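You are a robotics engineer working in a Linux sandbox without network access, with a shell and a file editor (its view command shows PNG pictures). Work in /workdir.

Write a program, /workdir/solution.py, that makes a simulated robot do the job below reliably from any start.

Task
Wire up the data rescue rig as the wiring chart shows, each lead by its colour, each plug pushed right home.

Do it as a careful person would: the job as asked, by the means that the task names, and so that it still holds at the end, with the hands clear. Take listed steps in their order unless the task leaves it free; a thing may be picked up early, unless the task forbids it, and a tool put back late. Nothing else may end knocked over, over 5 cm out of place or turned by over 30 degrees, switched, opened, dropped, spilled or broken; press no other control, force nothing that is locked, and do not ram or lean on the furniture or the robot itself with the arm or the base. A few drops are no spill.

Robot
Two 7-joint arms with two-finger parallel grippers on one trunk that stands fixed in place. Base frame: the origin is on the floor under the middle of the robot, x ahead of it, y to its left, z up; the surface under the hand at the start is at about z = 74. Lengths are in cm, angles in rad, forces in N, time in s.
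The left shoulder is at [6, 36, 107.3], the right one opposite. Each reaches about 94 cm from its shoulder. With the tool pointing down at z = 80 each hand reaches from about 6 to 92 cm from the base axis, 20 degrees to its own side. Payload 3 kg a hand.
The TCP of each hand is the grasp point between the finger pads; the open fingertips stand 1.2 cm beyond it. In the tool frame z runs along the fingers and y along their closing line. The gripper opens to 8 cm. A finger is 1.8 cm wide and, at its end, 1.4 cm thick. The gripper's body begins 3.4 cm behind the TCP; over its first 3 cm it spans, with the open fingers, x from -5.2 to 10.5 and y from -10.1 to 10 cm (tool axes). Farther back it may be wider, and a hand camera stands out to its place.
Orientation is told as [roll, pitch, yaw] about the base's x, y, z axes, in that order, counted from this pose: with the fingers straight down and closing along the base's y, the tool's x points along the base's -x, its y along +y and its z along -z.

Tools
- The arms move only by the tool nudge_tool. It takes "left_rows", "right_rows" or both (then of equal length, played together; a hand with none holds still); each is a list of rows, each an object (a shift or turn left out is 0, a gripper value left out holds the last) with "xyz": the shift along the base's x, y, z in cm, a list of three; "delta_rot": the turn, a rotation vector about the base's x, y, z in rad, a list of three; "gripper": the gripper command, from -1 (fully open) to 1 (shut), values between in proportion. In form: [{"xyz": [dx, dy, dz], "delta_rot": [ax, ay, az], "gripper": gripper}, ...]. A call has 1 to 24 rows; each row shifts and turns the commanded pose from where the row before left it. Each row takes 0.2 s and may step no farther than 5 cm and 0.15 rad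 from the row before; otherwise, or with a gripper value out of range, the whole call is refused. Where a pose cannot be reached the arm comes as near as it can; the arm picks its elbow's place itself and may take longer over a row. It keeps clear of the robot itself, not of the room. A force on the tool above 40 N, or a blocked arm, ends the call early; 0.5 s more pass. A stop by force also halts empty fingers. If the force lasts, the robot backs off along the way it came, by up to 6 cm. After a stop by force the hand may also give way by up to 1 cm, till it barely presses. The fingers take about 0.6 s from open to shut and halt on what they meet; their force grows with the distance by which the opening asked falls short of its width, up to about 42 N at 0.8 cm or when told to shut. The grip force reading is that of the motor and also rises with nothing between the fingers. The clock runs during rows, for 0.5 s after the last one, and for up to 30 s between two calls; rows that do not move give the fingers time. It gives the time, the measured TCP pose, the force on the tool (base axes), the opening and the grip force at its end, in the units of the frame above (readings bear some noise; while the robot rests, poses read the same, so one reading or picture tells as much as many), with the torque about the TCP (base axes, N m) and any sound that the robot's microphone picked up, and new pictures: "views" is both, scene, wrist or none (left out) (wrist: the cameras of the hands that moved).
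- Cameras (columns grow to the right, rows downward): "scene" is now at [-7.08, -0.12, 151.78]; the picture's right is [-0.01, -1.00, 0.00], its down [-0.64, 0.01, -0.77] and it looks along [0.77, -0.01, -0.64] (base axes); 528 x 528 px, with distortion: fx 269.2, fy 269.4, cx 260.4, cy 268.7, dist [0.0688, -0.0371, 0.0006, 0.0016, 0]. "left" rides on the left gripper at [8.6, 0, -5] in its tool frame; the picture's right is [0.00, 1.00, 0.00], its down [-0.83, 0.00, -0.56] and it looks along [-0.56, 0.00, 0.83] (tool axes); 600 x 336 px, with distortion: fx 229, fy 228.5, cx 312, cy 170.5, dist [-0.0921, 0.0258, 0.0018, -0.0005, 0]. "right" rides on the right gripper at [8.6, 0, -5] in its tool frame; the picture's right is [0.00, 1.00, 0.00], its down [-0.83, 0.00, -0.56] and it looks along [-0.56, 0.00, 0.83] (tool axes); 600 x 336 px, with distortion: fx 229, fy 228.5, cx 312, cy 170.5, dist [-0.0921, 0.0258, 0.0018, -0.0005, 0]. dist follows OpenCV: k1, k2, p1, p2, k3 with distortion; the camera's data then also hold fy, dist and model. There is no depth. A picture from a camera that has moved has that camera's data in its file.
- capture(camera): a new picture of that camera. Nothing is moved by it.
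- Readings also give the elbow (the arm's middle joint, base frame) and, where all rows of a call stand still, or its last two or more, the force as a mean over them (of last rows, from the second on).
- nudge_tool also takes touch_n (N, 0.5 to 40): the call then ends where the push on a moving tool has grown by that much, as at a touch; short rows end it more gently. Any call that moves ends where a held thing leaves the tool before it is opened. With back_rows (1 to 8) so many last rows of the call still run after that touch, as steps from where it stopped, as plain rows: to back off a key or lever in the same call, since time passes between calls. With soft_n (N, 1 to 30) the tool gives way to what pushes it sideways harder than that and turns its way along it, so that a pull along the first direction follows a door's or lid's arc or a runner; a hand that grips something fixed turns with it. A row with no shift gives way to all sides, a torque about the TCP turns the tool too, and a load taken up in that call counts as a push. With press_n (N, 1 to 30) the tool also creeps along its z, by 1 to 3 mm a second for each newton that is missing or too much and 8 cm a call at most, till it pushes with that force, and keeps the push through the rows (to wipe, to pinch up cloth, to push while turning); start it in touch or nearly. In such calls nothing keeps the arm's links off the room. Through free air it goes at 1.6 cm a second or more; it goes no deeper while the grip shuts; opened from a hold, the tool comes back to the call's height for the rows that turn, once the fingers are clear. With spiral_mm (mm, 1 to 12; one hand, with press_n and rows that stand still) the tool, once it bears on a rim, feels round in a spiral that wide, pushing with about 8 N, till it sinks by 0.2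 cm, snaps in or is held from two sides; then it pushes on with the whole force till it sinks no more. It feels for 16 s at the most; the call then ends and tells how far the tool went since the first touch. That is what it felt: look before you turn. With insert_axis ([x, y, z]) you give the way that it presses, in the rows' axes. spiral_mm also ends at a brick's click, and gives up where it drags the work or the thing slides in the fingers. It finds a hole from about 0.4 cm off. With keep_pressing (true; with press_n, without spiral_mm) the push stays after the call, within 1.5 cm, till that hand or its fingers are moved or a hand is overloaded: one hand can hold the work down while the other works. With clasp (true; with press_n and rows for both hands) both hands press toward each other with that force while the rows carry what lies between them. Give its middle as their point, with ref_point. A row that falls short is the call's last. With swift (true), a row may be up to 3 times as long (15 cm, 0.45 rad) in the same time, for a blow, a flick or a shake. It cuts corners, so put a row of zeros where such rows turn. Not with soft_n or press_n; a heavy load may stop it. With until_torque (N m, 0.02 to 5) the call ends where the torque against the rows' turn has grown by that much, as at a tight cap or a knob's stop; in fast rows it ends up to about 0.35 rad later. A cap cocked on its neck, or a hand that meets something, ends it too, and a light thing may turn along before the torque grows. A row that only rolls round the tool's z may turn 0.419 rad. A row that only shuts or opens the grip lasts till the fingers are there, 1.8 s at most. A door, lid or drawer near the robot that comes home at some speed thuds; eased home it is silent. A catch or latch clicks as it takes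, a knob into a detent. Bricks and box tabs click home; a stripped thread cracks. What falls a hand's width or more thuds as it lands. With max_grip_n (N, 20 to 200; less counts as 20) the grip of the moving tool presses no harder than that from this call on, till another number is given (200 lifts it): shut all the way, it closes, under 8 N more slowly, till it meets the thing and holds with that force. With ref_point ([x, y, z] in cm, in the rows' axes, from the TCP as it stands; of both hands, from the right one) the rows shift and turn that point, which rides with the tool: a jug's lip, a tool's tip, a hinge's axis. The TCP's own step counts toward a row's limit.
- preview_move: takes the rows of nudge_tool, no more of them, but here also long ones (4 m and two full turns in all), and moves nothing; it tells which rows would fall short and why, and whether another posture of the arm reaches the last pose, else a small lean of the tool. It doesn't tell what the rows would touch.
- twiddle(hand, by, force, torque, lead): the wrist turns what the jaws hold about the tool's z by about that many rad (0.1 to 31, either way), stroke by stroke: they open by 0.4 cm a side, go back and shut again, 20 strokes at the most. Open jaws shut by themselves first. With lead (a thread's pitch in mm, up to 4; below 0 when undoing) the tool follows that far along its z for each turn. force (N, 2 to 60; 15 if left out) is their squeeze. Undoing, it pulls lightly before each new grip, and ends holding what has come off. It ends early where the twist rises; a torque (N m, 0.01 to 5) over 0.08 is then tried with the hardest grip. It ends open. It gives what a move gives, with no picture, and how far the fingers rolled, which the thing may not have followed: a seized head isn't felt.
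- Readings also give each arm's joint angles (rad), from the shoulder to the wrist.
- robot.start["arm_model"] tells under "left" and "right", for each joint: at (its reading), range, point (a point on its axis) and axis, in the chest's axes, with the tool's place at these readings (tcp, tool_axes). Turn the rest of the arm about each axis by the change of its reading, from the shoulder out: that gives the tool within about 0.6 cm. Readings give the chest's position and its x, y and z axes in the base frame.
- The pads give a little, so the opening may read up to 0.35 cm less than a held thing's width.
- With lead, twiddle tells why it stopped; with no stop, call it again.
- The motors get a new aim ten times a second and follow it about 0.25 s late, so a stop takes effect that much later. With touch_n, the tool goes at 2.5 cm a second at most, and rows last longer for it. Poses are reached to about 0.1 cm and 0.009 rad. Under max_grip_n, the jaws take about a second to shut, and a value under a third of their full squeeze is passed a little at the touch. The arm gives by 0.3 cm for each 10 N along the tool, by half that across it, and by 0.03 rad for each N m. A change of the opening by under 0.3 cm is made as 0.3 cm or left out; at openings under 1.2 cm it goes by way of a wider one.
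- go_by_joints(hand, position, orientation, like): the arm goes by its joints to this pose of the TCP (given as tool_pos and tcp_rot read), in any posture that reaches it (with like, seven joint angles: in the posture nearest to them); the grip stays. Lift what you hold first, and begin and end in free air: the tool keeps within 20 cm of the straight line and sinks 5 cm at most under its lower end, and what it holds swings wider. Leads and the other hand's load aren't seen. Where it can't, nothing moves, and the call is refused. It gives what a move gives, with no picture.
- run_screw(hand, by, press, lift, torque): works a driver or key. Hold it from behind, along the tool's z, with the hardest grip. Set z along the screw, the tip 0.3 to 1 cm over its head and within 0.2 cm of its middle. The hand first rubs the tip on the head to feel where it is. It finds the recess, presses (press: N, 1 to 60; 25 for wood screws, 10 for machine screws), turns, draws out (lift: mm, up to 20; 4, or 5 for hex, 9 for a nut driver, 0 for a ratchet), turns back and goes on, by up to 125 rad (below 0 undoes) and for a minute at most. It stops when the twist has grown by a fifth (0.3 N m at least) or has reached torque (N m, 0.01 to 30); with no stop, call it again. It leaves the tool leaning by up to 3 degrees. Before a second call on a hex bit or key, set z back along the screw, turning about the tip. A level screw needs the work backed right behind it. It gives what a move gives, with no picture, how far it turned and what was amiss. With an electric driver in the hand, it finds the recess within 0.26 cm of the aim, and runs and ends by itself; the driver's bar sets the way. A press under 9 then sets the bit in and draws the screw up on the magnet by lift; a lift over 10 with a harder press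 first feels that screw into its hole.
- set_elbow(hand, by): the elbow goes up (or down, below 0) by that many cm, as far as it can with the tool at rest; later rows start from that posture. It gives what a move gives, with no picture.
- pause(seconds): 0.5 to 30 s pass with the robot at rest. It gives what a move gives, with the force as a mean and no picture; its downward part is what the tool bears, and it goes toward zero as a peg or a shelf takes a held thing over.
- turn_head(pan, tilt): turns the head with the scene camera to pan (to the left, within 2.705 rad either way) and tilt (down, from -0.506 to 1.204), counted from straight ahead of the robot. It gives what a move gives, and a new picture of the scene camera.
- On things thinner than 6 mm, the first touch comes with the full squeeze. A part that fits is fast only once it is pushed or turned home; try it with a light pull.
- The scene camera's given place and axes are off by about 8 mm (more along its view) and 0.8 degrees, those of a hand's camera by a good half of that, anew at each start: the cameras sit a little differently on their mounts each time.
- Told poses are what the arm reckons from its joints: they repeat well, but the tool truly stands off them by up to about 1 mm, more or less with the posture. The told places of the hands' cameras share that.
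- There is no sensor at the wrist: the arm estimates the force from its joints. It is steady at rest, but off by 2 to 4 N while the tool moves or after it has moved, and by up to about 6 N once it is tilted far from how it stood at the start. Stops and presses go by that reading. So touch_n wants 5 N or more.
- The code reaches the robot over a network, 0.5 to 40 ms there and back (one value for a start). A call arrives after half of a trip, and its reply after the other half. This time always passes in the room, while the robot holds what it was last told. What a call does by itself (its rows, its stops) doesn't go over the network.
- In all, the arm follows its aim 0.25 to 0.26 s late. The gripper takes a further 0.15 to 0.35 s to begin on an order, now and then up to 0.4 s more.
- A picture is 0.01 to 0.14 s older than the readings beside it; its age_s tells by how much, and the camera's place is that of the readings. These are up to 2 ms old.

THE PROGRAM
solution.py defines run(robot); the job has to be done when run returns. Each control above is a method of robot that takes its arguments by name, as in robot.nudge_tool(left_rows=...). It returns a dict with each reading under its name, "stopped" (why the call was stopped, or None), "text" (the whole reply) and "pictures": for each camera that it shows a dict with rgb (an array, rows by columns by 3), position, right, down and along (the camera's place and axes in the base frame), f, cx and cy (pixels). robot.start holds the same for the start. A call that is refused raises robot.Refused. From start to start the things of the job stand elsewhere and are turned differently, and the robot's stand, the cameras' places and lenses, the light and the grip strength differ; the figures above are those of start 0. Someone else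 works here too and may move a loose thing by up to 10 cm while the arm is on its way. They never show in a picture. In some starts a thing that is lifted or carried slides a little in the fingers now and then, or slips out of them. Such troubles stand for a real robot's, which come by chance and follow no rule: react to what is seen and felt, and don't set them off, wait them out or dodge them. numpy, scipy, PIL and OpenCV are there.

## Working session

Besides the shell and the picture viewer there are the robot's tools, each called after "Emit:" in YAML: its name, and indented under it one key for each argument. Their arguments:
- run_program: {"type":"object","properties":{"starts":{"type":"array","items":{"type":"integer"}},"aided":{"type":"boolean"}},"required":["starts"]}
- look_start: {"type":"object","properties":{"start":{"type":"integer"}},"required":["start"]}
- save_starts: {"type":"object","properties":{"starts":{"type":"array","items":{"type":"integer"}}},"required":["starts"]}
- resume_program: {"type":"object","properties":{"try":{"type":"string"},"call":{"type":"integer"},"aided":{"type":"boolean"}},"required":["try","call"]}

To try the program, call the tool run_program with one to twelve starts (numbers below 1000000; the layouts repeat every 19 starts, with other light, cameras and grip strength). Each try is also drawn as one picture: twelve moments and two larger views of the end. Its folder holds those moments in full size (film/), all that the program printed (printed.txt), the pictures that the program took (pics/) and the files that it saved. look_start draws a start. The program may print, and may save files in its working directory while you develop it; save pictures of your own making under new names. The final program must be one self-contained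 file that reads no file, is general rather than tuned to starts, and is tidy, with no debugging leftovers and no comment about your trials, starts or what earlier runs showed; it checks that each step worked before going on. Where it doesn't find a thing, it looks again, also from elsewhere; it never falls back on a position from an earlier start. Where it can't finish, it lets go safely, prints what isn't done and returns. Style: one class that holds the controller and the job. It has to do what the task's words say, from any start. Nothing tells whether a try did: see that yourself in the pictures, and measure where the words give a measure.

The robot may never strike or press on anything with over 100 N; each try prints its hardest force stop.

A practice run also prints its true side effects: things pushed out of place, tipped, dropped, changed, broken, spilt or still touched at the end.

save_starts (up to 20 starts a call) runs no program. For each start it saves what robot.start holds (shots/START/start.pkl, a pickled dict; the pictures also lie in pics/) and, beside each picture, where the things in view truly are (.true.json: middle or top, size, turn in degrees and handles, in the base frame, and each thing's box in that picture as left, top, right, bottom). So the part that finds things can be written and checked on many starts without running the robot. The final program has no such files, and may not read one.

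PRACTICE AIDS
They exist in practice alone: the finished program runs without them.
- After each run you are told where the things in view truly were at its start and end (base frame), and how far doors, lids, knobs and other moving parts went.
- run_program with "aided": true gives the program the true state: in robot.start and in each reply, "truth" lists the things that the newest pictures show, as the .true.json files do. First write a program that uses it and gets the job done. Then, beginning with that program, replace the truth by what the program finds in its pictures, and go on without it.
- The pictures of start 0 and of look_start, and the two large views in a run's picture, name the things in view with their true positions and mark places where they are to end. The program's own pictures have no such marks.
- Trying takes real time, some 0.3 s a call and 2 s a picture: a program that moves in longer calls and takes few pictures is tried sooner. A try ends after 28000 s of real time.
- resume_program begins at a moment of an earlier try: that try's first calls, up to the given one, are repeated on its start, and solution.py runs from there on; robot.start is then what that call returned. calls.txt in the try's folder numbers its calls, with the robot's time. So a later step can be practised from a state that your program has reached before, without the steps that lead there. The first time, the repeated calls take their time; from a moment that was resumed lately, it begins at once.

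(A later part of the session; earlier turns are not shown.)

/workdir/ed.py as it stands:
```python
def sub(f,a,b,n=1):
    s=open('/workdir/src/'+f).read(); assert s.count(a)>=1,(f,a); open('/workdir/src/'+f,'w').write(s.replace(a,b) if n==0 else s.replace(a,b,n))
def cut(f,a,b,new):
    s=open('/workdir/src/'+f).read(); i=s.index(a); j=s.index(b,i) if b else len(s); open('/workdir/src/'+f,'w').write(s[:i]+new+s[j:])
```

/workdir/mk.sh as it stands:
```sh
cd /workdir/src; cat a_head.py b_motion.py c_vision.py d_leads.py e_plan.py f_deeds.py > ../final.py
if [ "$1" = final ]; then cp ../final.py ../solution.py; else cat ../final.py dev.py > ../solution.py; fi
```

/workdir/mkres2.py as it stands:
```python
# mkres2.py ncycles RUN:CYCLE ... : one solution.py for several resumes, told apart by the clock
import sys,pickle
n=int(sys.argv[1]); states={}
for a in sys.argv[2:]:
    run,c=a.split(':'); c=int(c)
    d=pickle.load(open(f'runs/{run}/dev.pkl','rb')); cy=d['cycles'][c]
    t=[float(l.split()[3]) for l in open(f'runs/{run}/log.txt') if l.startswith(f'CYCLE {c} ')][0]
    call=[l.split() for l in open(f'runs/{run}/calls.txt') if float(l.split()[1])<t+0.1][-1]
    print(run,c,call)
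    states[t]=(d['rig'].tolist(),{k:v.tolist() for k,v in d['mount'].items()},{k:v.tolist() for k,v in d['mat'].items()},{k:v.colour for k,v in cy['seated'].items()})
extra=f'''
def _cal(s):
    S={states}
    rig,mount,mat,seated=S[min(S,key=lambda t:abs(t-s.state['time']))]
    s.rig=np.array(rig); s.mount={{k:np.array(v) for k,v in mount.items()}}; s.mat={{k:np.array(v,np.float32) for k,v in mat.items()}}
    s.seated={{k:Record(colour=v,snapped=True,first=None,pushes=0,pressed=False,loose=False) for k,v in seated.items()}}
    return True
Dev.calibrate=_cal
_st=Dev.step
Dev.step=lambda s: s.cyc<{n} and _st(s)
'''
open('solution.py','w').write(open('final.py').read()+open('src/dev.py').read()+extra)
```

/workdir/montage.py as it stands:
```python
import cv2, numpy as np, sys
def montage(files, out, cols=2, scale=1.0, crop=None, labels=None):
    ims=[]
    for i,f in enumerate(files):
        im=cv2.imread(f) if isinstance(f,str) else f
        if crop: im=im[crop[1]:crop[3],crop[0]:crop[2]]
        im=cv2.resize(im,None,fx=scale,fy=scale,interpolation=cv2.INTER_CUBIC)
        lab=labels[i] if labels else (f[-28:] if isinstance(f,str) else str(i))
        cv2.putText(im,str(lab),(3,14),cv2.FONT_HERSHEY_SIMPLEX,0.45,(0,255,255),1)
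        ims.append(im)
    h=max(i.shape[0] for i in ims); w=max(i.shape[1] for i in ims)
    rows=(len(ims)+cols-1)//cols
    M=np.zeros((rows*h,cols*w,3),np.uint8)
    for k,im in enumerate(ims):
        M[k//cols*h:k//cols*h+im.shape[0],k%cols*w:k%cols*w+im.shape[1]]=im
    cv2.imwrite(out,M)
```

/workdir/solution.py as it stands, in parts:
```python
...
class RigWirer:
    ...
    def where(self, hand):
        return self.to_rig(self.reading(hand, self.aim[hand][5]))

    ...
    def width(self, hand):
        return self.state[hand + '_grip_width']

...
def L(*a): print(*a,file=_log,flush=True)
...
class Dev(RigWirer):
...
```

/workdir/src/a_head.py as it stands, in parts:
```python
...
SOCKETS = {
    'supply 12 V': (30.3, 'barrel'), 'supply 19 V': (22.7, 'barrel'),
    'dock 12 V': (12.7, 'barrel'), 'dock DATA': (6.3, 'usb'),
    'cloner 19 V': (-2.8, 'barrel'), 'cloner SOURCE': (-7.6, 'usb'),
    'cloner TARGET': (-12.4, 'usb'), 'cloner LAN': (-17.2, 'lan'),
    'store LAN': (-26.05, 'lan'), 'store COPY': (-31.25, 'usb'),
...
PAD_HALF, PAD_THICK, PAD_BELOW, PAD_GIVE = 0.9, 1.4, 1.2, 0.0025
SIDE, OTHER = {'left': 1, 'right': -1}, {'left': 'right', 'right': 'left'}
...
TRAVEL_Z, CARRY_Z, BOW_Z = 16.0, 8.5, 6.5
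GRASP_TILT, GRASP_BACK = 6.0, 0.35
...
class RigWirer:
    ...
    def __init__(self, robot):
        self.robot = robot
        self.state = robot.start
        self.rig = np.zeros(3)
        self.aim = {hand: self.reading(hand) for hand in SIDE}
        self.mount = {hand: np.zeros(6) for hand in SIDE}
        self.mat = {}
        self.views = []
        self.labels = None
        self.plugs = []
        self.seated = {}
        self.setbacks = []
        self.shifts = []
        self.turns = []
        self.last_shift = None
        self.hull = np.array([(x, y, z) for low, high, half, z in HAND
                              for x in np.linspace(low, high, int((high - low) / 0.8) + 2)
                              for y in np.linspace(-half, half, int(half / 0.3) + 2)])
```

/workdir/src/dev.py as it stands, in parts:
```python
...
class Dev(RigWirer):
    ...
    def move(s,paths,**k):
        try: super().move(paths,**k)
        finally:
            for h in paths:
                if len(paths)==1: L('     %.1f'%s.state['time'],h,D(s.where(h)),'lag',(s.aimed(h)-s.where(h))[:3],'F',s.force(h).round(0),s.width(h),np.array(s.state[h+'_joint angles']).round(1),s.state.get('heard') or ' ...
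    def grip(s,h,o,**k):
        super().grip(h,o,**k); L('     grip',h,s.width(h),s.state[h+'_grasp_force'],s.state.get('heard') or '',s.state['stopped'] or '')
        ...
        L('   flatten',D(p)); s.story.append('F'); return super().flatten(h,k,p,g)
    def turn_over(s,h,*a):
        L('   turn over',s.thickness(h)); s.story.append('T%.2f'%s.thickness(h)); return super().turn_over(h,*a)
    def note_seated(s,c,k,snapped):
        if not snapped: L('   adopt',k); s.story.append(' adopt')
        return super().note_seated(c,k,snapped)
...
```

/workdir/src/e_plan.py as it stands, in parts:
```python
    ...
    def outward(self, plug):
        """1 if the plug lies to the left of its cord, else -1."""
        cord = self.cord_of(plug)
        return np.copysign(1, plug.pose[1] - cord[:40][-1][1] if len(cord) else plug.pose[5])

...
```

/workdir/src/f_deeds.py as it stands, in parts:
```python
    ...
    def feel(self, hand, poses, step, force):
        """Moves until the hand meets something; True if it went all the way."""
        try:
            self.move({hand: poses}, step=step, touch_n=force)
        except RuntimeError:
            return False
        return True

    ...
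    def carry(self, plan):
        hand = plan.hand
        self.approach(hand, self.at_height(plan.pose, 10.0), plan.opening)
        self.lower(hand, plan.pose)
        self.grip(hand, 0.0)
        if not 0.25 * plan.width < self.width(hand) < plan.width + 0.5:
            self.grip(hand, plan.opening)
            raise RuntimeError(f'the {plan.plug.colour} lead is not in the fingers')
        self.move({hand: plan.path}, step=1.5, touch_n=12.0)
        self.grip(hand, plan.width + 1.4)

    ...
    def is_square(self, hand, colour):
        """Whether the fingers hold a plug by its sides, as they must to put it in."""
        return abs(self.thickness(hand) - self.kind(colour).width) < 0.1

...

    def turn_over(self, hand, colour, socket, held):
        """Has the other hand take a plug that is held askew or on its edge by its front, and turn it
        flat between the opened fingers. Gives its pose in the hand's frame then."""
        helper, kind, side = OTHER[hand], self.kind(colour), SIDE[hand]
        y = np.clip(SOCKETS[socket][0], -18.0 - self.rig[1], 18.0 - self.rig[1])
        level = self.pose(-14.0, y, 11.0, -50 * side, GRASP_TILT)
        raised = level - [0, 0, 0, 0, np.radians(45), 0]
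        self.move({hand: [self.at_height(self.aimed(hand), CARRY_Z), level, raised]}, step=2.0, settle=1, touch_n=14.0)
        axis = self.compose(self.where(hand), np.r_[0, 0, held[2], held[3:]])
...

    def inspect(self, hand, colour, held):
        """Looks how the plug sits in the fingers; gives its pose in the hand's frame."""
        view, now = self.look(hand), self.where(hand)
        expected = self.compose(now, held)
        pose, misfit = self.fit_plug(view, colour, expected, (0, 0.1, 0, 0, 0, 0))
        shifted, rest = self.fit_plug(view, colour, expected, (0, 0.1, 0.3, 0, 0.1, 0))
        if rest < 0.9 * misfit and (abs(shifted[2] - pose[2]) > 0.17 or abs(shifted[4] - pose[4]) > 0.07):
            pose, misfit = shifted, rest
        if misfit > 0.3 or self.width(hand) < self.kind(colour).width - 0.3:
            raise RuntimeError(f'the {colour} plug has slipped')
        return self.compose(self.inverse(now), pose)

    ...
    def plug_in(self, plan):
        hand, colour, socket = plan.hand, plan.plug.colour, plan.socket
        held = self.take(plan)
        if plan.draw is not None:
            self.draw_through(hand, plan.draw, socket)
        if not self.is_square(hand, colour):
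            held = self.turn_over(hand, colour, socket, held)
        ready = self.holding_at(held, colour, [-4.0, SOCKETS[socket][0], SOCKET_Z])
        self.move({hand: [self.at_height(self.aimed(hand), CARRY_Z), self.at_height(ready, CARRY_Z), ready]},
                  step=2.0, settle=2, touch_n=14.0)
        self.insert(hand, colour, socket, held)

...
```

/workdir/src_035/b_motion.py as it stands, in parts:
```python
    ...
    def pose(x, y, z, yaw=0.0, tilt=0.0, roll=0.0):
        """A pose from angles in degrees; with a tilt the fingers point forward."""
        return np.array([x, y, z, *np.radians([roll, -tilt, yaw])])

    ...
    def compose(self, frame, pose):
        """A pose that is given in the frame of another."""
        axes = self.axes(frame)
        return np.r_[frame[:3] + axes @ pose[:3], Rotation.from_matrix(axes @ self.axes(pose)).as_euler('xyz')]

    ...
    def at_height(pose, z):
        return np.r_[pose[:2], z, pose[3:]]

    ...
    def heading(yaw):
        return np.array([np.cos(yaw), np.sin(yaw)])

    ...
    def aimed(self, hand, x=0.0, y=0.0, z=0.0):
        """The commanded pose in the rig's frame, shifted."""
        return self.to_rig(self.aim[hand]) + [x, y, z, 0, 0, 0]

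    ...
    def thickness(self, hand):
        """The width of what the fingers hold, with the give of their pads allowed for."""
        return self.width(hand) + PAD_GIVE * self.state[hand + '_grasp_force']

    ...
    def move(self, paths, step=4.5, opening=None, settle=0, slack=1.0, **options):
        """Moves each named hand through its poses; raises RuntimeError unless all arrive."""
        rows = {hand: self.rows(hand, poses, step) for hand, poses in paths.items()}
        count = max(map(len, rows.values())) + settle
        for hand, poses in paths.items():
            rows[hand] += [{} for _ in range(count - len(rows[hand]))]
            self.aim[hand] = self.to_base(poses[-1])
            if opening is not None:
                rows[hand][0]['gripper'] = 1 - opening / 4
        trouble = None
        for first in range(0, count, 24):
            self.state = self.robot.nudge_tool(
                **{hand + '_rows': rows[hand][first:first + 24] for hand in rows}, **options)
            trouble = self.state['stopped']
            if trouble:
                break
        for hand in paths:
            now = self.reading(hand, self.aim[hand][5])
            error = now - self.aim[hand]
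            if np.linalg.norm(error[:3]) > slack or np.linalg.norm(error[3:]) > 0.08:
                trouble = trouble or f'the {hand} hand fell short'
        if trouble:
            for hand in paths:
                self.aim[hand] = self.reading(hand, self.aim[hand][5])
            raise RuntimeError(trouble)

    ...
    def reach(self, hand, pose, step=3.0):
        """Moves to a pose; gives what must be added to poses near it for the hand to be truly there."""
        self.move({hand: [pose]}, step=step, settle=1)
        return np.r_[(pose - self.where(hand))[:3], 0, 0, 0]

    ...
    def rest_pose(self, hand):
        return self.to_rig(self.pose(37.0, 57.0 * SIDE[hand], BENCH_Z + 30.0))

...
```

```bash
cd /workdir && for r in 038_start118 037_start80 039_start77; do sed -n '/turn over/,/fit pic/p' runs/$r/log.txt | cut -c1-200; done; sed -n 1,12p runs/038_start118/log.txt | cut -c1-200; cat runs/038_start118/calls.txt | tail -22 | tr '\n' ';'
```

```text
   turn over 1.2855
     451.7 right [-13.88 -17.18  11.03  -0.4  -50.59  50.16] lag [-0.12 -0.02 -0.03] F [ 2. -0. -0.] 1.23 [ 1.   0.3 -0.5  2.5  2.5  0.6 -2.7]  
     456.0 left [ -8.22 -10.29  18.53   0.4   45.09  50.39] lag [ 0.   -0.11 -0.08] F [ 0. -2. -1.] 3.21 [0.5 0.6 0.  1.7 0.8 1.2 0.9]  
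     458.0 left [-11.13 -13.93  13.91   0.4   45.09  50.39] lag [-0.04 -0.   -0.04] F [ 1. -1. -3.] 3.21 [0.5 0.6 0.1 1.7 0.9 1.1 0.9]  
     460.0 left [-12.3  -15.32  12.08   0.4   45.09  50.39] lag [-0.04  0.02 -0.03] F [-0. -0. -1.] 3.21 [0.5 0.7 0.1 1.7 0.9 1.  0.9]  
     grip left 1.23 22.3  
     grip right 3.23 0.1  
     grip right 0.0 17.1  
     grip left 3.21 0.3  
     473.6 left [-26.71  51.97  30.03  -0.4    0.     0.43] lag [ 0.06  0.01 -0.03] F [ 0.  0. -1.] 3.21 [-0.4 -0.5 -0.2  2.7 -0.1  1.  -0.5]  
     475.6 right [-13.88 -17.12  11.01  -0.17  -5.9   49.99] lag [-0.12 -0.08 -0.01] F [ 0.  0. -1.] 0.0 [ 1.2  0.3 -0.7  2.4  0.6  0.4 -0.8]  
  TROUBLE the green plug could not be turned flat
     476.5 right [-13.88 -17.19  16.    -0.17  -5.9   49.99] lag [-0.12 -0.01  0.  ] F [ 0.  1. -2.] 0.0 [ 1.3  0.2 -0.8  2.5  0.3  0.5 -0.6]  
   turn over 1.89125
     511.8 left [-13.97   6.3   11.01  -0.23 -50.71 -49.58] lag [-0.03  0.   -0.01] F [-0.  0. -2.] 1.83 [ 1.   0.3 -0.5  2.5  2.5  0.6 -2.7]  
     515.3 right [-8.39 -0.19 18.64 45.09  0.29 40.38] lag [ 0.01 -0.08 -0.03] F [-1. -2. -2.] 3.18 [ 0.8  0.6 -0.4  1.7  1.   1.3 -0.7]  
     516.6 right [-11.34   3.31  14.08  45.21   0.17  40.21] lag [-0.04 -0.06 -0.04] F [-0. -2. -2.] 3.18 [ 0.9  0.6 -0.4  1.7  1.1  1.2 -0.8]  
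     518.5 right [-12.52   4.64  12.32  45.21   0.17  40.21] lag [-0.05 -0.09 -0.09] F [-2. -2. -1.] 3.18 [ 0.9  0.7 -0.3  1.8  1.1  1.2 -0.8]  
     grip right 1.68 24.5  
     grip left 3.24 0.0  
     grip left 1.65 25.3  
     grip right 3.21 0.1  
     530.2 right [-26.47 -61.84  30.03   0.11   0.     0.21] lag [ 0.03 -0.12 -0.03] F [ 1. -0. -0.] 3.21 [ 0.1 -0.6 -0.7  2.6 -0.4  1.1 -0.2]  
     531.9 left [-13.93   6.42  10.99   0.    -6.19 -49.92] lag [-0.07 -0.12  0.01] F [0. 1. 2.] 1.62 [ 1.3  0.3 -0.7  2.4  0.6  0.4 -0.8]  
     538.5 left [-6.55  6.36  4.15  0.   -5.9   0.21] lag [-0.13 -0.06  0.03] F [0. 0. 1.] 1.62 [ 1.2  0.7 -0.7  2.1  0.9  0.5 -0.1]  
   fit pic 5 blue guess [-6.17  6.36  3.17 -0.11  0.11  0.2 ] -> [-6.17  6.28  3.17 -0.11  0.11  0.2 ] 0.11
   turn over 1.913
     562.6 left [-13.95   6.42  11.23  -0.23 -47.33 -49.99] lag [-0.05 -0.12 -0.23] F [-1.  2. -3.] 1.84 [-0.4  0.8  0.9  2.5  0.1 -0.6 -0.8]  
     565.9 right [-8.21 -0.46 18.32 48.82  0.11 40.25] lag [ 0.07 -0.05 -0.01] F [ 4. -1. -1.] 3.2 [ 0.6  0.7 -0.3  1.6  1.   1.5 -0.8]  
     567.2 right [-11.28   3.28  14.    48.82   0.11  40.25] lag [ 0.01 -0.05  0.02] F [ 3. -0. -0.] 3.2 [ 0.7  0.7 -0.3  1.6  1.1  1.4 -0.8]  
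     568.9 right [-12.42   4.73  12.28  48.82   0.11  40.25] lag [-0.05 -0.11  0.1 ] F [6. 0. 1.] 3.2 [ 0.7  0.7 -0.3  1.6  1.1  1.3 -0.8]  
     grip right 1.6 29.3  
     grip left 3.23 0.1  
     grip left 1.63 29.2  
     grip right 3.2 0.0  
     581.3 right [-31.57 -56.98  29.86   0.29   0.17   0.08] lag [-0.06 -0.05  0.14] F [ 3.  2. -1.] 3.2 [ 0.1 -0.6 -0.6  2.6 -0.4  1.1 -0.3]  
     583.0 left [-13.92   6.53  11.22  -0.23  -2.01 -49.76] lag [-0.08 -0.23 -0.22] F [ 1. -0. -1.] 1.63 [ 0.6  0.4 -0.1  2.2  0.1  0.5 -0.4]  
     589.5 left [-6.57  6.49  4.35 -0.29 -2.12 -0.09] lag [-0.08 -0.19 -0.17] F [ 0. -0.  1.] 1.63 [ 0.7  0.7 -0.2  1.9  0.2  0.5  0.3]  
   fit pic 5 blue guess [-6.28  6.48  3.35 -0.11  3.9  -0.1 ] -> [-6.28  6.53  3.35 -0.11  3.9  -0.1 ] 0.22
CYCLE 0 t 429.5 pic 0 cpu 0.5 seats r-0.07 y-0.03 y-0.03 r0.03 b-0.10 g-0.03
  plugs [('b', -3.2, 6.5, 54.3, 0.0, 0.13), ('g', -17.0, -16.6, 98.1, 0.0, 0.18)]
  PLAN grasp green [-17.04 -16.65   0.65   0.     0.    98.09] cost 0.5 {'socket': 'cloner LAN', 'hand': 'right', 'gap': 0.42, 'draw': None, 'covered': np.False_}
     433.8 left [-26.63  52.02  30.07  -0.11   0.23   0.26] lag [-0.02 -0.04 -0.07] F [-0.  1. -0.] 8.0 [ 0.  -0.6 -0.6  2.6 -0.4  1.  -0.3]  
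     437.7 right [-17.39 -13.13   9.01  -0.11   9.97  98.06] lag [-0.15 -0.05 -0.01] F [-2.  0. -2.] 2.55 [ 0.4  0.3  0.2  2.4 -0.4  0.6 -0.7]  
   fit pic 4 green guess [-17.04 -16.65   0.65   0.     0.    98.09] -> [-17.09 -16.33   0.65   0.     0.    96.79] 0.13
     439.2 right [-16.91 -16.55   9.01  -0.52  -5.79  96.8 ] lag [-0.14 -0.13 -0.01] F [-1.  1. -0.] 2.55 [ 0.1  0.3  0.4  2.5 -0.1  0.3 -1.2]  
     440.3 right [-16.96 -16.64   4.28  -0.4   -5.67  96.8 ] lag [-0.09 -0.04  0.03] F [-1.  0. -0.] 2.55 [ 0.2  0.4  0.3  2.5 -0.2  0.2 -1.1]  
     442.8 right [-17.03 -16.61   1.71  -0.4   -5.67  96.8 ] lag [-0.11 -0.11  0.03] F [-1.  0.  0.] 2.55 [ 0.2  0.5  0.3  2.5 -0.2  0.2 -1.1]  
     grip right 1.23 22.2  
   turn over 1.2855
     451.7 right [-13.88 -17.18  11.03  -0.4  -50.59  50.16] lag [-0.12 -0.02 -0.03] F [ 2. -0. -0.] 1.23 [ 1.   0.3 -0.5  2.5  2.5  0.6 -2.7]  
261 429.6 s capture;262 429.6 s capture;263 433.8 s nudge_tool;264 437.7 s nudge_tool;265 437.7 s capture;266 439.2 s nudge_tool;267 440.3 s nudge_tool;268 442.8 s nudge_tool;269 444.1 s nudge_tool;270 451.7 s nudge_tool;271 456.0 s nudge_tool;272 458.0 s nudge_tool;273 460.0 s nudge_tool;274 461.1 s nudge_tool;275 462.2 s nudge_tool;276 467.3 s nudge_tool;277 468.6 s nudge_tool;278 469.7 s nudge_tool;279 473.6 s nudge_tool;280 475.6 s nudge_tool;281 476.5 s nudge_tool;282 479.2 s nudge_tool;
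```

```bash
cd /workdir && cat > x2.py <<'EOF'
_g=Dev.grip
def _grip(s,h,o,**k):
    _g(s,h,o,**k)
    if s.turns and s.where(h)[2]>8:
        L('       widths',s.width('left'),s.width('right'))
        for c in ('left','right'): s.robot.capture(camera=c)
Dev.grip=_grip
EOF
cat > t32.py <<'EOF'
import cv2,glob,sys
from montage import *
F=sorted(glob.glob(f'runs/{sys.argv[1]}/pics/*.png'))[int(sys.argv[2]):int(sys.argv[3])]
ims=[cv2.imread(f)[120:,200:430] for f in F]
montage(ims,'v/a.png',cols=4,scale=1.7,labels=[f.split('/')[-1] for f in F])
EOF
python3 mkres2.py 1 035_start118:9; cat x2.py >> solution.py
```

```text
035_start118 9 ['256', '426.7', 's', 'capture']
```

Emit:
resume_program:
  try: "035_start118"
  call: 256

```text
start 118: the program ran to its end; ended at 504 s after 53 calls; force stops 0; side effects: none; picture: runs/040_start118/film.png
truly, at the start (base frame, cm): red lead middle [49.8, 4.1, 74.4]; red plug middle [55.5, 25.3, 74.6], turned -15.0 degrees; red plug middle [43.4, -16.8, 74.6], turned 163.0 degrees; yellow lead middle [50.3, 7.0, 74.3]; yellow plug middle [49.4, 32.5, 74.6], turned 2.0 degrees; yellow plug middle [51.4, -18.5, 74.6], turned -178.0 degrees; blue lead middle [60.8, -10.3, 74.2]; blue plug middle [60.6, 11.7, 74.5], turned 1.0 degrees; blue plug middle [61.1, -32.3, 74.5], turned -179.0 degrees; green lead middle [54.1, -7.0, 74.3]; green plug middle [55.2, 15.2, 74.6], turned -3.0 degrees; green plug middle [53.1, -29.2, 74.6], turned 177.0 degrees; cleaning pen middle [59.9, 54.7, 80.3], turned -90.0 degrees; screen cleaner middle [53.3, 54.7, 79.6], turned -90.0 degrees; wiring chart middle [88.1, 12.6, 87.3], turned -88.0 degrees; swab tube middle [56.6, 61.3, 79.7], turned -90.0 degrees
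truly, at the end (base frame, cm): red lead middle [54.5, 22.1, 75.8]; red plug middle [62.2, 35.3, 77.2], turned 84.0 degrees; red plug middle [62.2, 17.7, 77.2], turned -90.0 degrees; yellow lead middle [50.4, 14.5, 75.2]; yellow plug middle [62.2, 27.7, 77.2], turned -90.0 degrees; yellow plug middle [62.2, 2.2, 77.2], turned -90.0 degrees; blue lead middle [52.9, -2.3, 75.3]; blue plug middle [60.4, 11.5, 74.5], turned -35.0 degrees; blue plug middle [62.2, -2.6, 77.2], turned -90.0 degrees; green lead middle [52.3, -20.9, 76.4]; green plug middle [62.4, -12.2, 77.2], turned 90.0 degrees; green plug middle [62.4, -21.1, 77.2], turned -90.0 degrees; soft brush middle [50.0, 61.3, 79.9], turned -90.0 degrees; screen cleaner middle [53.3, 54.7, 79.6], turned -90.0 degrees; swab tube middle [56.6, 61.3, 79.7], turned -90.0 degrees; cleaning pen middle [59.9, 54.7, 80.3], turned -90.0 degrees
Not done: blue into dock DATA
 0:g-gT1.29.
```

```bash
cd /workdir && sed -n '/turn over/,$p' runs/040_start118/log.txt | cut -c1-200 | head -34; python3 t32.py 040_start118 6 15
```

```text
   turn over 1.28525
     451.4 right [-13.87 -17.25  11.04  -0.11 -50.59  49.99] lag [-0.13  0.05 -0.04] F [ 1. -0. -1.] 1.23 [ 0.9  0.3 -0.5  2.5  2.4  0.6 -2.7]  
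     455.7 left [ -7.99 -10.26  18.32   0.29  45.38  50.27] lag [-0.14 -0.15  0.05] F [ 0. -2. -2.] 3.21 [0.5 0.6 0.  1.7 0.8 1.2 0.9]  
     457.8 left [-10.97 -13.93  13.7    0.29  45.38  50.27] lag [-0.14 -0.02  0.11] F [ 1. -1. -2.] 3.21 [0.5 0.6 0.1 1.7 0.9 1.1 0.9]  
     459.7 left [-12.26 -15.26  12.15   0.29  45.38  50.27] lag [-0.12 -0.08  0.02] F [ 1.  0. -1.] 3.21 [0.6 0.7 0.1 1.7 0.9 1.  0.9]  
     grip left 1.2 22.0  
       widths 1.2 1.23
     grip right 3.23 0.1  
       widths 1.2 3.23
     grip right 1.44 21.9  
       widths 1.2 1.44
     grip left 3.19 0.0  
       widths 3.19 1.44
     473.3 left [-26.6   51.95  30.02  -0.4    0.     0.37] lag [-0.05  0.03 -0.02] F [ 0.  1. -1.] 3.19 [-0.4 -0.5 -0.2  2.7 -0.1  1.  -0.5]  
     475.3 right [-13.82 -17.27  11.07  -0.17  -5.9   49.99] lag [-0.18  0.07 -0.07] F [-0.  1. -2.] 1.44 [ 1.2  0.3 -0.7  2.4  0.6  0.4 -0.8]  
     481.7 right [ -6.89 -17.24   4.32  -0.11  -5.79  -0.03] lag [-0.17  0.04 -0.  ] F [ 0. -1. -1.] 1.44 [ 1.2  0.7 -0.7  2.2  0.8  0.5 -0.1]  
   fit pic 5 green guess [ -6.53 -17.24   3.2   -0.     0.23  -0.03] -> [ -6.53 -17.21   3.2   -0.     0.23  -0.03] 0.09
   fit pic 5 green guess [ -6.53 -17.24   3.2   -0.     0.23  -0.03] -> [ -6.53 -17.21   3.14  -0.    -0.81  -0.03] 0.08
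     483.0 right [ -4.41 -17.26   4.31  -0.06  -5.9   -0.03] lag [-0.15  0.04  0.01] F [ 0. -0. -1.] 1.44 [ 1.1  0.7 -0.7  2.1  0.8  0.5 -0.1]  
     484.1 right [ -3.97 -17.25   4.3   -0.11  -5.79  -0.03] lag [-0.14  0.06  0.03] F [-1. -0. -1.] 1.44 [ 1.1  0.7 -0.7  2.1  0.8  0.5 -0.1]  
   start push [ -3.06 -17.23   4.32  -0.11  -6.02  -0.  ]
     485.0 right [ -3.77 -17.23   4.39  -0.11  -5.79  -0.03] lag [-0.09  0.05 -0.05] F [-0. -0. -2.] 1.44 [ 1.1  0.7 -0.7  2.1  0.8  0.5 -0.1]  
     485.9 right [ -3.49 -17.25   4.34  -0.11  -5.9   -0.03] lag [-0.12  0.07 -0.  ] F [-1.  0. -2.] 1.44 [ 1.1  0.7 -0.7  2.1  0.8  0.5 -0.1]  
     486.8 right [ -3.22 -17.19   4.34  -0.11  -5.79  -0.03] lag [-0.14  0.01 -0.  ] F [-1. -0. -2.] 1.44 [ 1.1  0.8 -0.7  2.   0.8  0.5 -0.1]  
     487.7 right [ -2.99 -17.28   4.38  -0.11  -5.79  -0.03] lag [-0.12  0.1  -0.04] F [-1. -0. -2.] 1.44 [ 1.1  0.8 -0.7  2.   0.8  0.5 -0.1]  
     488.6 right [ -2.75 -17.22   4.38  -0.06  -5.9   -0.03] lag [-0.11  0.04 -0.04] F [-2. -0. -2.] 1.44 [ 1.1  0.8 -0.7  2.   0.8  0.5 -0.1]  
     489.6 right [ -2.52 -17.24   4.3   -0.11  -5.67   0.08] lag [-0.09  0.06  0.04] F [-3.  1. -0.] 1.43 [ 1.1  0.8 -0.7  2.   0.8  0.5 -0.1]  
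     490.5 right [ -2.39 -17.21   4.31  -0.11  -5.61  -0.03] lag [0.03 0.03 0.03] F [-6. -0. -1.] 1.43 [ 1.1  0.8 -0.7  2.   0.8  0.5 -0.1]  
     491.4 right [ -2.12 -17.21   4.32  -0.11  -5.73  -0.03] lag [0.01 0.03 0.02] F [-6.  2. -1.] 1.43 [ 1.1  0.8 -0.7  2.   0.8  0.5 -0.1]  
     492.3 right [ -2.   -17.21   4.31  -0.17  -5.39  -0.15] lag [0.14 0.03 0.03] F [-11.  -0.  -1.] 1.43 [ 1.1  0.8 -0.7  2.   0.8  0.6 -0.1]  
     493.2 right [ -1.9  -17.23   4.32  -0.11  -5.5   -0.03] lag [0.29 0.05 0.02] F [-15.   0.   2.] 1.43 [ 1.1  0.8 -0.7  2.   0.8  0.6 -0.1]  
     494.1 right [ -1.47 -17.22   4.32  -0.11  -5.61  -0.03] lag [0.11 0.04 0.02] F [-11.   1.  -1.] 1.43 [ 1.1  0.8 -0.7  2.   0.8  0.6 -0.1] snap 
     495.1 right [ -1.46 -17.22   4.32  -0.17  -5.39  -0.03] lag [0.35 0.04 0.02] F [-17.   1.  -0.] 1.43 [ 1.1  0.8 -0.7  2.   0.8  0.6 -0.1]  
     496.0 right [ -1.45 -17.21   4.33  -0.17  -5.21  -0.03] lag [0.59 0.03 0.01] F [-23.  -1.   1.] 1.43 [ 1.1  0.8 -0.7  2.   0.8  0.6 -0.1]  
```

View /workdir/v/a.png

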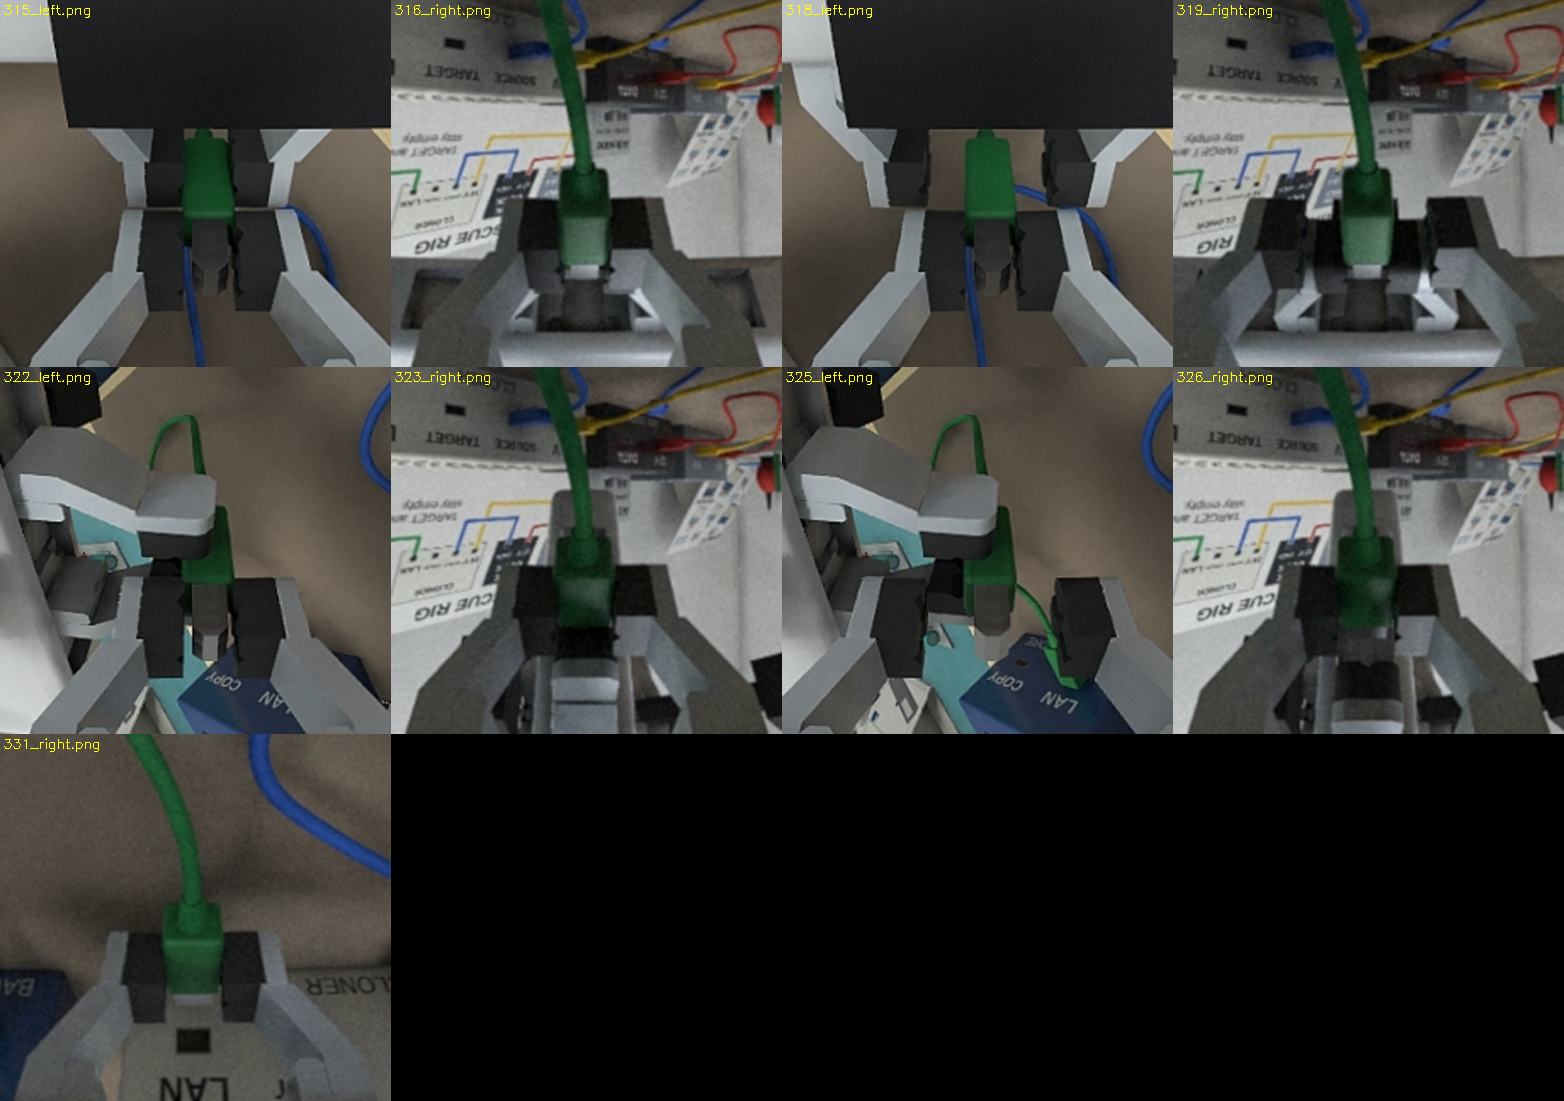

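```bash
cd /workdir && cat > e1.py <<'EOF'
from ed import *
sub('a_head.py', "        self.turns = []\n", "")
sub('b_motion.py', '''                trouble = trouble or f'the {hand} hand fell short'
''', '''                trouble = trouble or f'the {hand} hand fell short'
            elif np.linalg.norm(error[3:]) > 0.035:
                self.aim[hand][3:] = now[3:]
''')
sub('f_deeds.py', '''        self.grip(hand, 0.0)
        if not kind.height - 0.1 <''', '''        self.grip(hand, 0.0)
        if not self.is_square(hand, plug.colour):
            self.grip(hand, opening)
            self.feel(hand, [self.aimed(hand, *(-0.45 * self.heading(pose[5])))], 0.5, 10.0)
            self.grip(hand, 0.0)
        if not kind.height - 0.1 <''')
cut('f_deeds.py', "    def turn_over(self", "    def inspect(self", '''    def turn_over(self, plan, held):
        """Has the other hand take a plug that is held askew or on its edge by its front, and turn it
        flat between the opened fingers. Gives its pose in the hand's frame then."""
        hand, helper, colour = plan.hand, OTHER[plan.hand], plan.plug.colour
        kind, side = self.kind(colour), SIDE[hand]
        y = np.clip(SOCKETS[plan.socket][0], -18.0 - self.rig[1], 18.0 - self.rig[1])
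        level = self.pose(-14.0, y, 12.5, -70 * side, GRASP_TILT)
        raised = self.pose(-14.0, y, 12.5, -70 * side, GRASP_TILT + 25)
        self.move({hand: [self.at_height(self.aimed(hand), CARRY_Z), level, raised]}, step=2.0, settle=1, touch_n=14.0)
        axis = self.compose(self.where(hand), np.r_[0, 0, held[2:]])

        def helping(back, roll):
            rolled = self.compose(axis, self.pose(PAD_HALF + PAD_BELOW + 0.3 + back, 0, 0, roll=roll))
            return self.compose(rolled, self.pose(0, 0, 0, tilt=-90))

        flat, rise = 90.0 * side, (kind.width - kind.height) / 2
        first = flat - 90.0 * self.outward(plan.plug) * (self.thickness(hand) < kind.width)
        self.move({helper: [helping(9.0, first)]}, opening=3.2)
        try:
            offset = self.reach(helper, helping(2.5, first))
            self.move({helper: [helping(0.0, first) + offset]}, step=0.5, settle=1, touch_n=10.0)
            self.grip(helper, 0.0)
            if self.thickness(helper) > kind.height - 0.2:
                self.grip(hand, 3.2)
                self.move({helper: [helping(0.0, roll) + offset for roll in np.linspace(first, flat, 13)],
                           hand: [self.compose(self.aimed(hand), self.pose(0, 0, rise))]}, settle=1)
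        finally:
            self.grip(hand, 0.0)
            self.grip(helper, 3.2)
            self.move({helper: [self.compose(self.aimed(helper), self.pose(0, 0, 9.0)), self.rest_pose(helper)]}, slack=5.0)
            self.move({hand: [level]})
        if not self.is_square(hand, colour):
            raise RuntimeError(f'the {colour} plug could not be turned flat')
        return held - [0, 0, rise, 0, 0, 0]

''')
sub('f_deeds.py', "held = self.turn_over(hand, colour, socket, held)", "held = self.turn_over(plan, held)")
cut('dev.py', "    def turn_over(s,h,*a):", "    def note_seated", '''    def turn_over(s,p,*a):
        L('   turn over',s.thickness(p.hand)); s.story.append('T%.2f'%s.thickness(p.hand)); return super().turn_over(p,*a)
''')
sub('dev.py', "if len(paths)==1: L(", "if len(paths)==1 or s.where(h)[2]<15 and s.views: L(")
EOF
python3 e1.py && bash mk.sh && python3 mkres2.py 1 034_start77:3 025_start80:12 035_start118:9 035_start96:12
```

```text
034_start77 3 ['350', '536.5', 's', 'capture']
025_start80 12 ['297', '487.1', 's', 'capture']
035_start118 9 ['256', '426.7', 's', 'capture']
035_start96 12 ['310', '491.4', 's', 'nudge_tool']
```

Emit:
resume_program:
  try: "035_start118"
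  call: 256

```text
start 118: the program ran to its end; ended at 505 s after 49 calls; force stops 0; side effects: none; picture: runs/041_start118/film.png
truly, at the start (base frame, cm): red lead middle [49.8, 4.1, 74.4]; red plug middle [55.5, 25.3, 74.6], turned -15.0 degrees; red plug middle [43.4, -16.8, 74.6], turned 163.0 degrees; yellow lead middle [50.3, 7.0, 74.3]; yellow plug middle [49.4, 32.5, 74.6], turned 2.0 degrees; yellow plug middle [51.4, -18.5, 74.6], turned -178.0 degrees; blue lead middle [60.8, -10.3, 74.2]; blue plug middle [60.6, 11.7, 74.5], turned 1.0 degrees; blue plug middle [61.1, -32.3, 74.5], turned -179.0 degrees; green lead middle [54.1, -7.0, 74.3]; green plug middle [55.2, 15.2, 74.6], turned -3.0 degrees; green plug middle [53.1, -29.2, 74.6], turned 177.0 degrees; cleaning pen middle [59.9, 54.7, 80.3], turned -90.0 degrees; screen cleaner middle [53.3, 54.7, 79.6], turned -90.0 degrees; wiring chart middle [88.1, 12.6, 87.3], turned -88.0 degrees; swab tube middle [56.6, 61.3, 79.7], turned -90.0 degrees
truly, at the end (base frame, cm): red lead middle [54.5, 22.1, 75.8]; red plug middle [62.2, 35.3, 77.2], turned 84.0 degrees; red plug middle [62.2, 17.7, 77.2], turned -90.0 degrees; yellow lead middle [50.4, 14.5, 75.2]; yellow plug middle [62.2, 27.7, 77.2], turned -90.0 degrees; yellow plug middle [62.2, 2.2, 77.2], turned -90.0 degrees; blue lead middle [52.9, -2.3, 75.3]; blue plug middle [60.4, 11.5, 74.5], turned -35.0 degrees; blue plug middle [62.2, -2.6, 77.2], turned -90.0 degrees; green lead middle [51.8, -20.2, 75.8]; green plug middle [62.4, -12.2, 77.2], turned -90.0 degrees; green plug middle [62.4, -21.1, 77.2], turned -90.0 degrees; soft brush middle [50.0, 61.3, 79.9], turned -90.0 degrees; screen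 cleaner middle [53.3, 54.7, 79.6], turned -90.0 degrees; swab tube middle [56.6, 61.3, 79.7], turned -90.0 degrees; cleaning pen middle [59.9, 54.7, 80.3], turned -90.0 degrees
Not done: blue into dock DATA
 0:g-gT1.29.
```

Emit:
resume_program:
  try: "035_start96"
  call: 309

```text
start 96: the program ran to its end; ended at 572 s after 49 calls; force stops 0; side effects: none; picture: runs/042_start96/film.png
truly, at the start (base frame, cm): red lead middle [58.9, 4.9, 74.3]; red plug middle [59.6, 26.3, 74.6], turned -11.0 degrees; red plug middle [59.7, -16.6, 74.6], turned 171.0 degrees; yellow lead middle [53.4, 10.0, 74.3]; yellow plug middle [56.4, 35.3, 74.6], turned -7.0 degrees; yellow plug middle [50.5, -15.4, 74.6], turned 173.0 degrees; blue lead middle [65.4, 5.6, 74.2]; blue plug middle [65.4, 27.6, 74.5], turned 0.0 degrees; blue plug middle [65.4, -16.4, 74.5], turned 180.0 degrees; green lead middle [55.2, -7.1, 74.4]; green plug middle [61.4, 13.2, 74.7], turned -38.0 degrees; green plug middle [54.8, -29.0, 74.6], turned 172.0 degrees; lithium cell middle [66.7, -54.7, 75.3], turned 90.0 degrees; lithium cell middle [61.5, -54.7, 75.3], turned -90.0 degrees; lithium cell middle [71.9, -54.7, 75.3], turned -90.0 degrees; cleaning pen middle [64.9, 49.7, 80.3], turned -90.0 degrees
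truly, at the end (base frame, cm): red lead middle [56.9, 19.1, 75.5]; red plug middle [67.2, 30.3, 77.2], turned -90.0 degrees; red plug middle [67.2, 12.7, 77.2], turned -90.0 degrees; yellow lead middle [56.4, 6.7, 75.6]; yellow plug middle [67.2, 22.7, 77.2], turned -90.0 degrees; yellow plug middle [67.2, -2.8, 77.2], turned -90.0 degrees; blue lead middle [58.2, 2.8, 75.4]; blue plug middle [67.2, 6.3, 77.2], turned -90.0 degrees; blue plug middle [67.2, -7.6, 77.2], turned -90.0 degrees; green lead middle [56.8, -19.0, 75.5]; green plug middle [67.4, -17.2, 77.2], turned -90.0 degrees; green plug middle [67.4, -26.1, 77.2], turned -90.0 degrees; soft brush middle [55.0, 56.3, 79.9], turned -90.0 degrees; screen cleaner middle [58.3, 49.7, 79.6], turned -90.0 degrees; swab tube middle [61.6, 56.3, 79.7], turned -90.0 degrees; cleaning pen middle [64.9, 49.7, 80.3], turned -90.0 degrees
All eight plugs are home.
 0:g-bT1.01.
```

Emit:
resume_program:
  try: "034_start77"
  call: 350

```text
start 77: the program ran to its end; ended at 613 s after 47 calls; force stops 0; side effects: none; picture: runs/043_start77/film.png
truly, at the start (base frame, cm): red lead middle [58.9, 4.9, 74.3]; red plug middle [59.6, 26.4, 74.6], turned -11.0 degrees; red plug middle [59.7, -16.6, 74.6], turned 171.0 degrees; yellow lead middle [53.4, 10.0, 74.3]; yellow plug middle [56.4, 35.3, 74.6], turned -7.0 degrees; yellow plug middle [50.5, -15.4, 74.6], turned 173.0 degrees; blue lead middle [65.4, 5.6, 74.2]; blue plug middle [65.4, 27.6, 74.5], turned 0.0 degrees; blue plug middle [65.4, -16.4, 74.5], turned 180.0 degrees; green lead middle [55.2, -7.1, 74.4]; green plug middle [61.4, 13.2, 74.7], turned -38.0 degrees; green plug middle [54.8, -29.0, 74.6], turned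 172.0 degrees; lithium cell middle [61.5, -54.7, 75.3], turned -90.0 degrees; lithium cell middle [66.7, -54.7, 75.3], turned 90.0 degrees; lithium cell middle [71.9, -54.7, 75.3], turned -90.0 degrees; screen cleaner middle [58.3, 49.7, 79.6], turned -90.0 degrees
truly, at the end (base frame, cm): red lead middle [56.2, 22.1, 75.3]; red plug middle [67.2, 30.3, 77.2], turned -90.0 degrees; red plug middle [67.2, 12.7, 77.1], turned -90.0 degrees; yellow lead middle [55.3, 9.5, 75.3]; yellow plug middle [67.2, 22.7, 77.2], turned -90.0 degrees; yellow plug middle [67.2, -2.8, 77.2], turned -90.0 degrees; blue lead middle [58.0, -5.1, 75.9]; blue plug middle [67.2, 6.3, 77.2], turned 90.0 degrees; blue plug middle [67.2, -7.6, 77.2], turned -90.0 degrees; green lead middle [56.5, -19.2, 75.8]; green plug middle [67.4, -17.1, 77.2], turned -91.0 degrees; green plug middle [67.4, -26.1, 77.2], turned -90.0 degrees; soft brush middle [55.0, 56.3, 79.9], turned -90.0 degrees; screen cleaner middle [58.3, 49.7, 79.6], turned -90.0 degrees; swab tube middle [61.6, 56.3, 79.7], turned -90.0 degrees; cleaning pen middle [64.9, 49.7, 80.3], turned -90.0 degrees
All eight plugs are home.
 0:g-bT1.91.
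```

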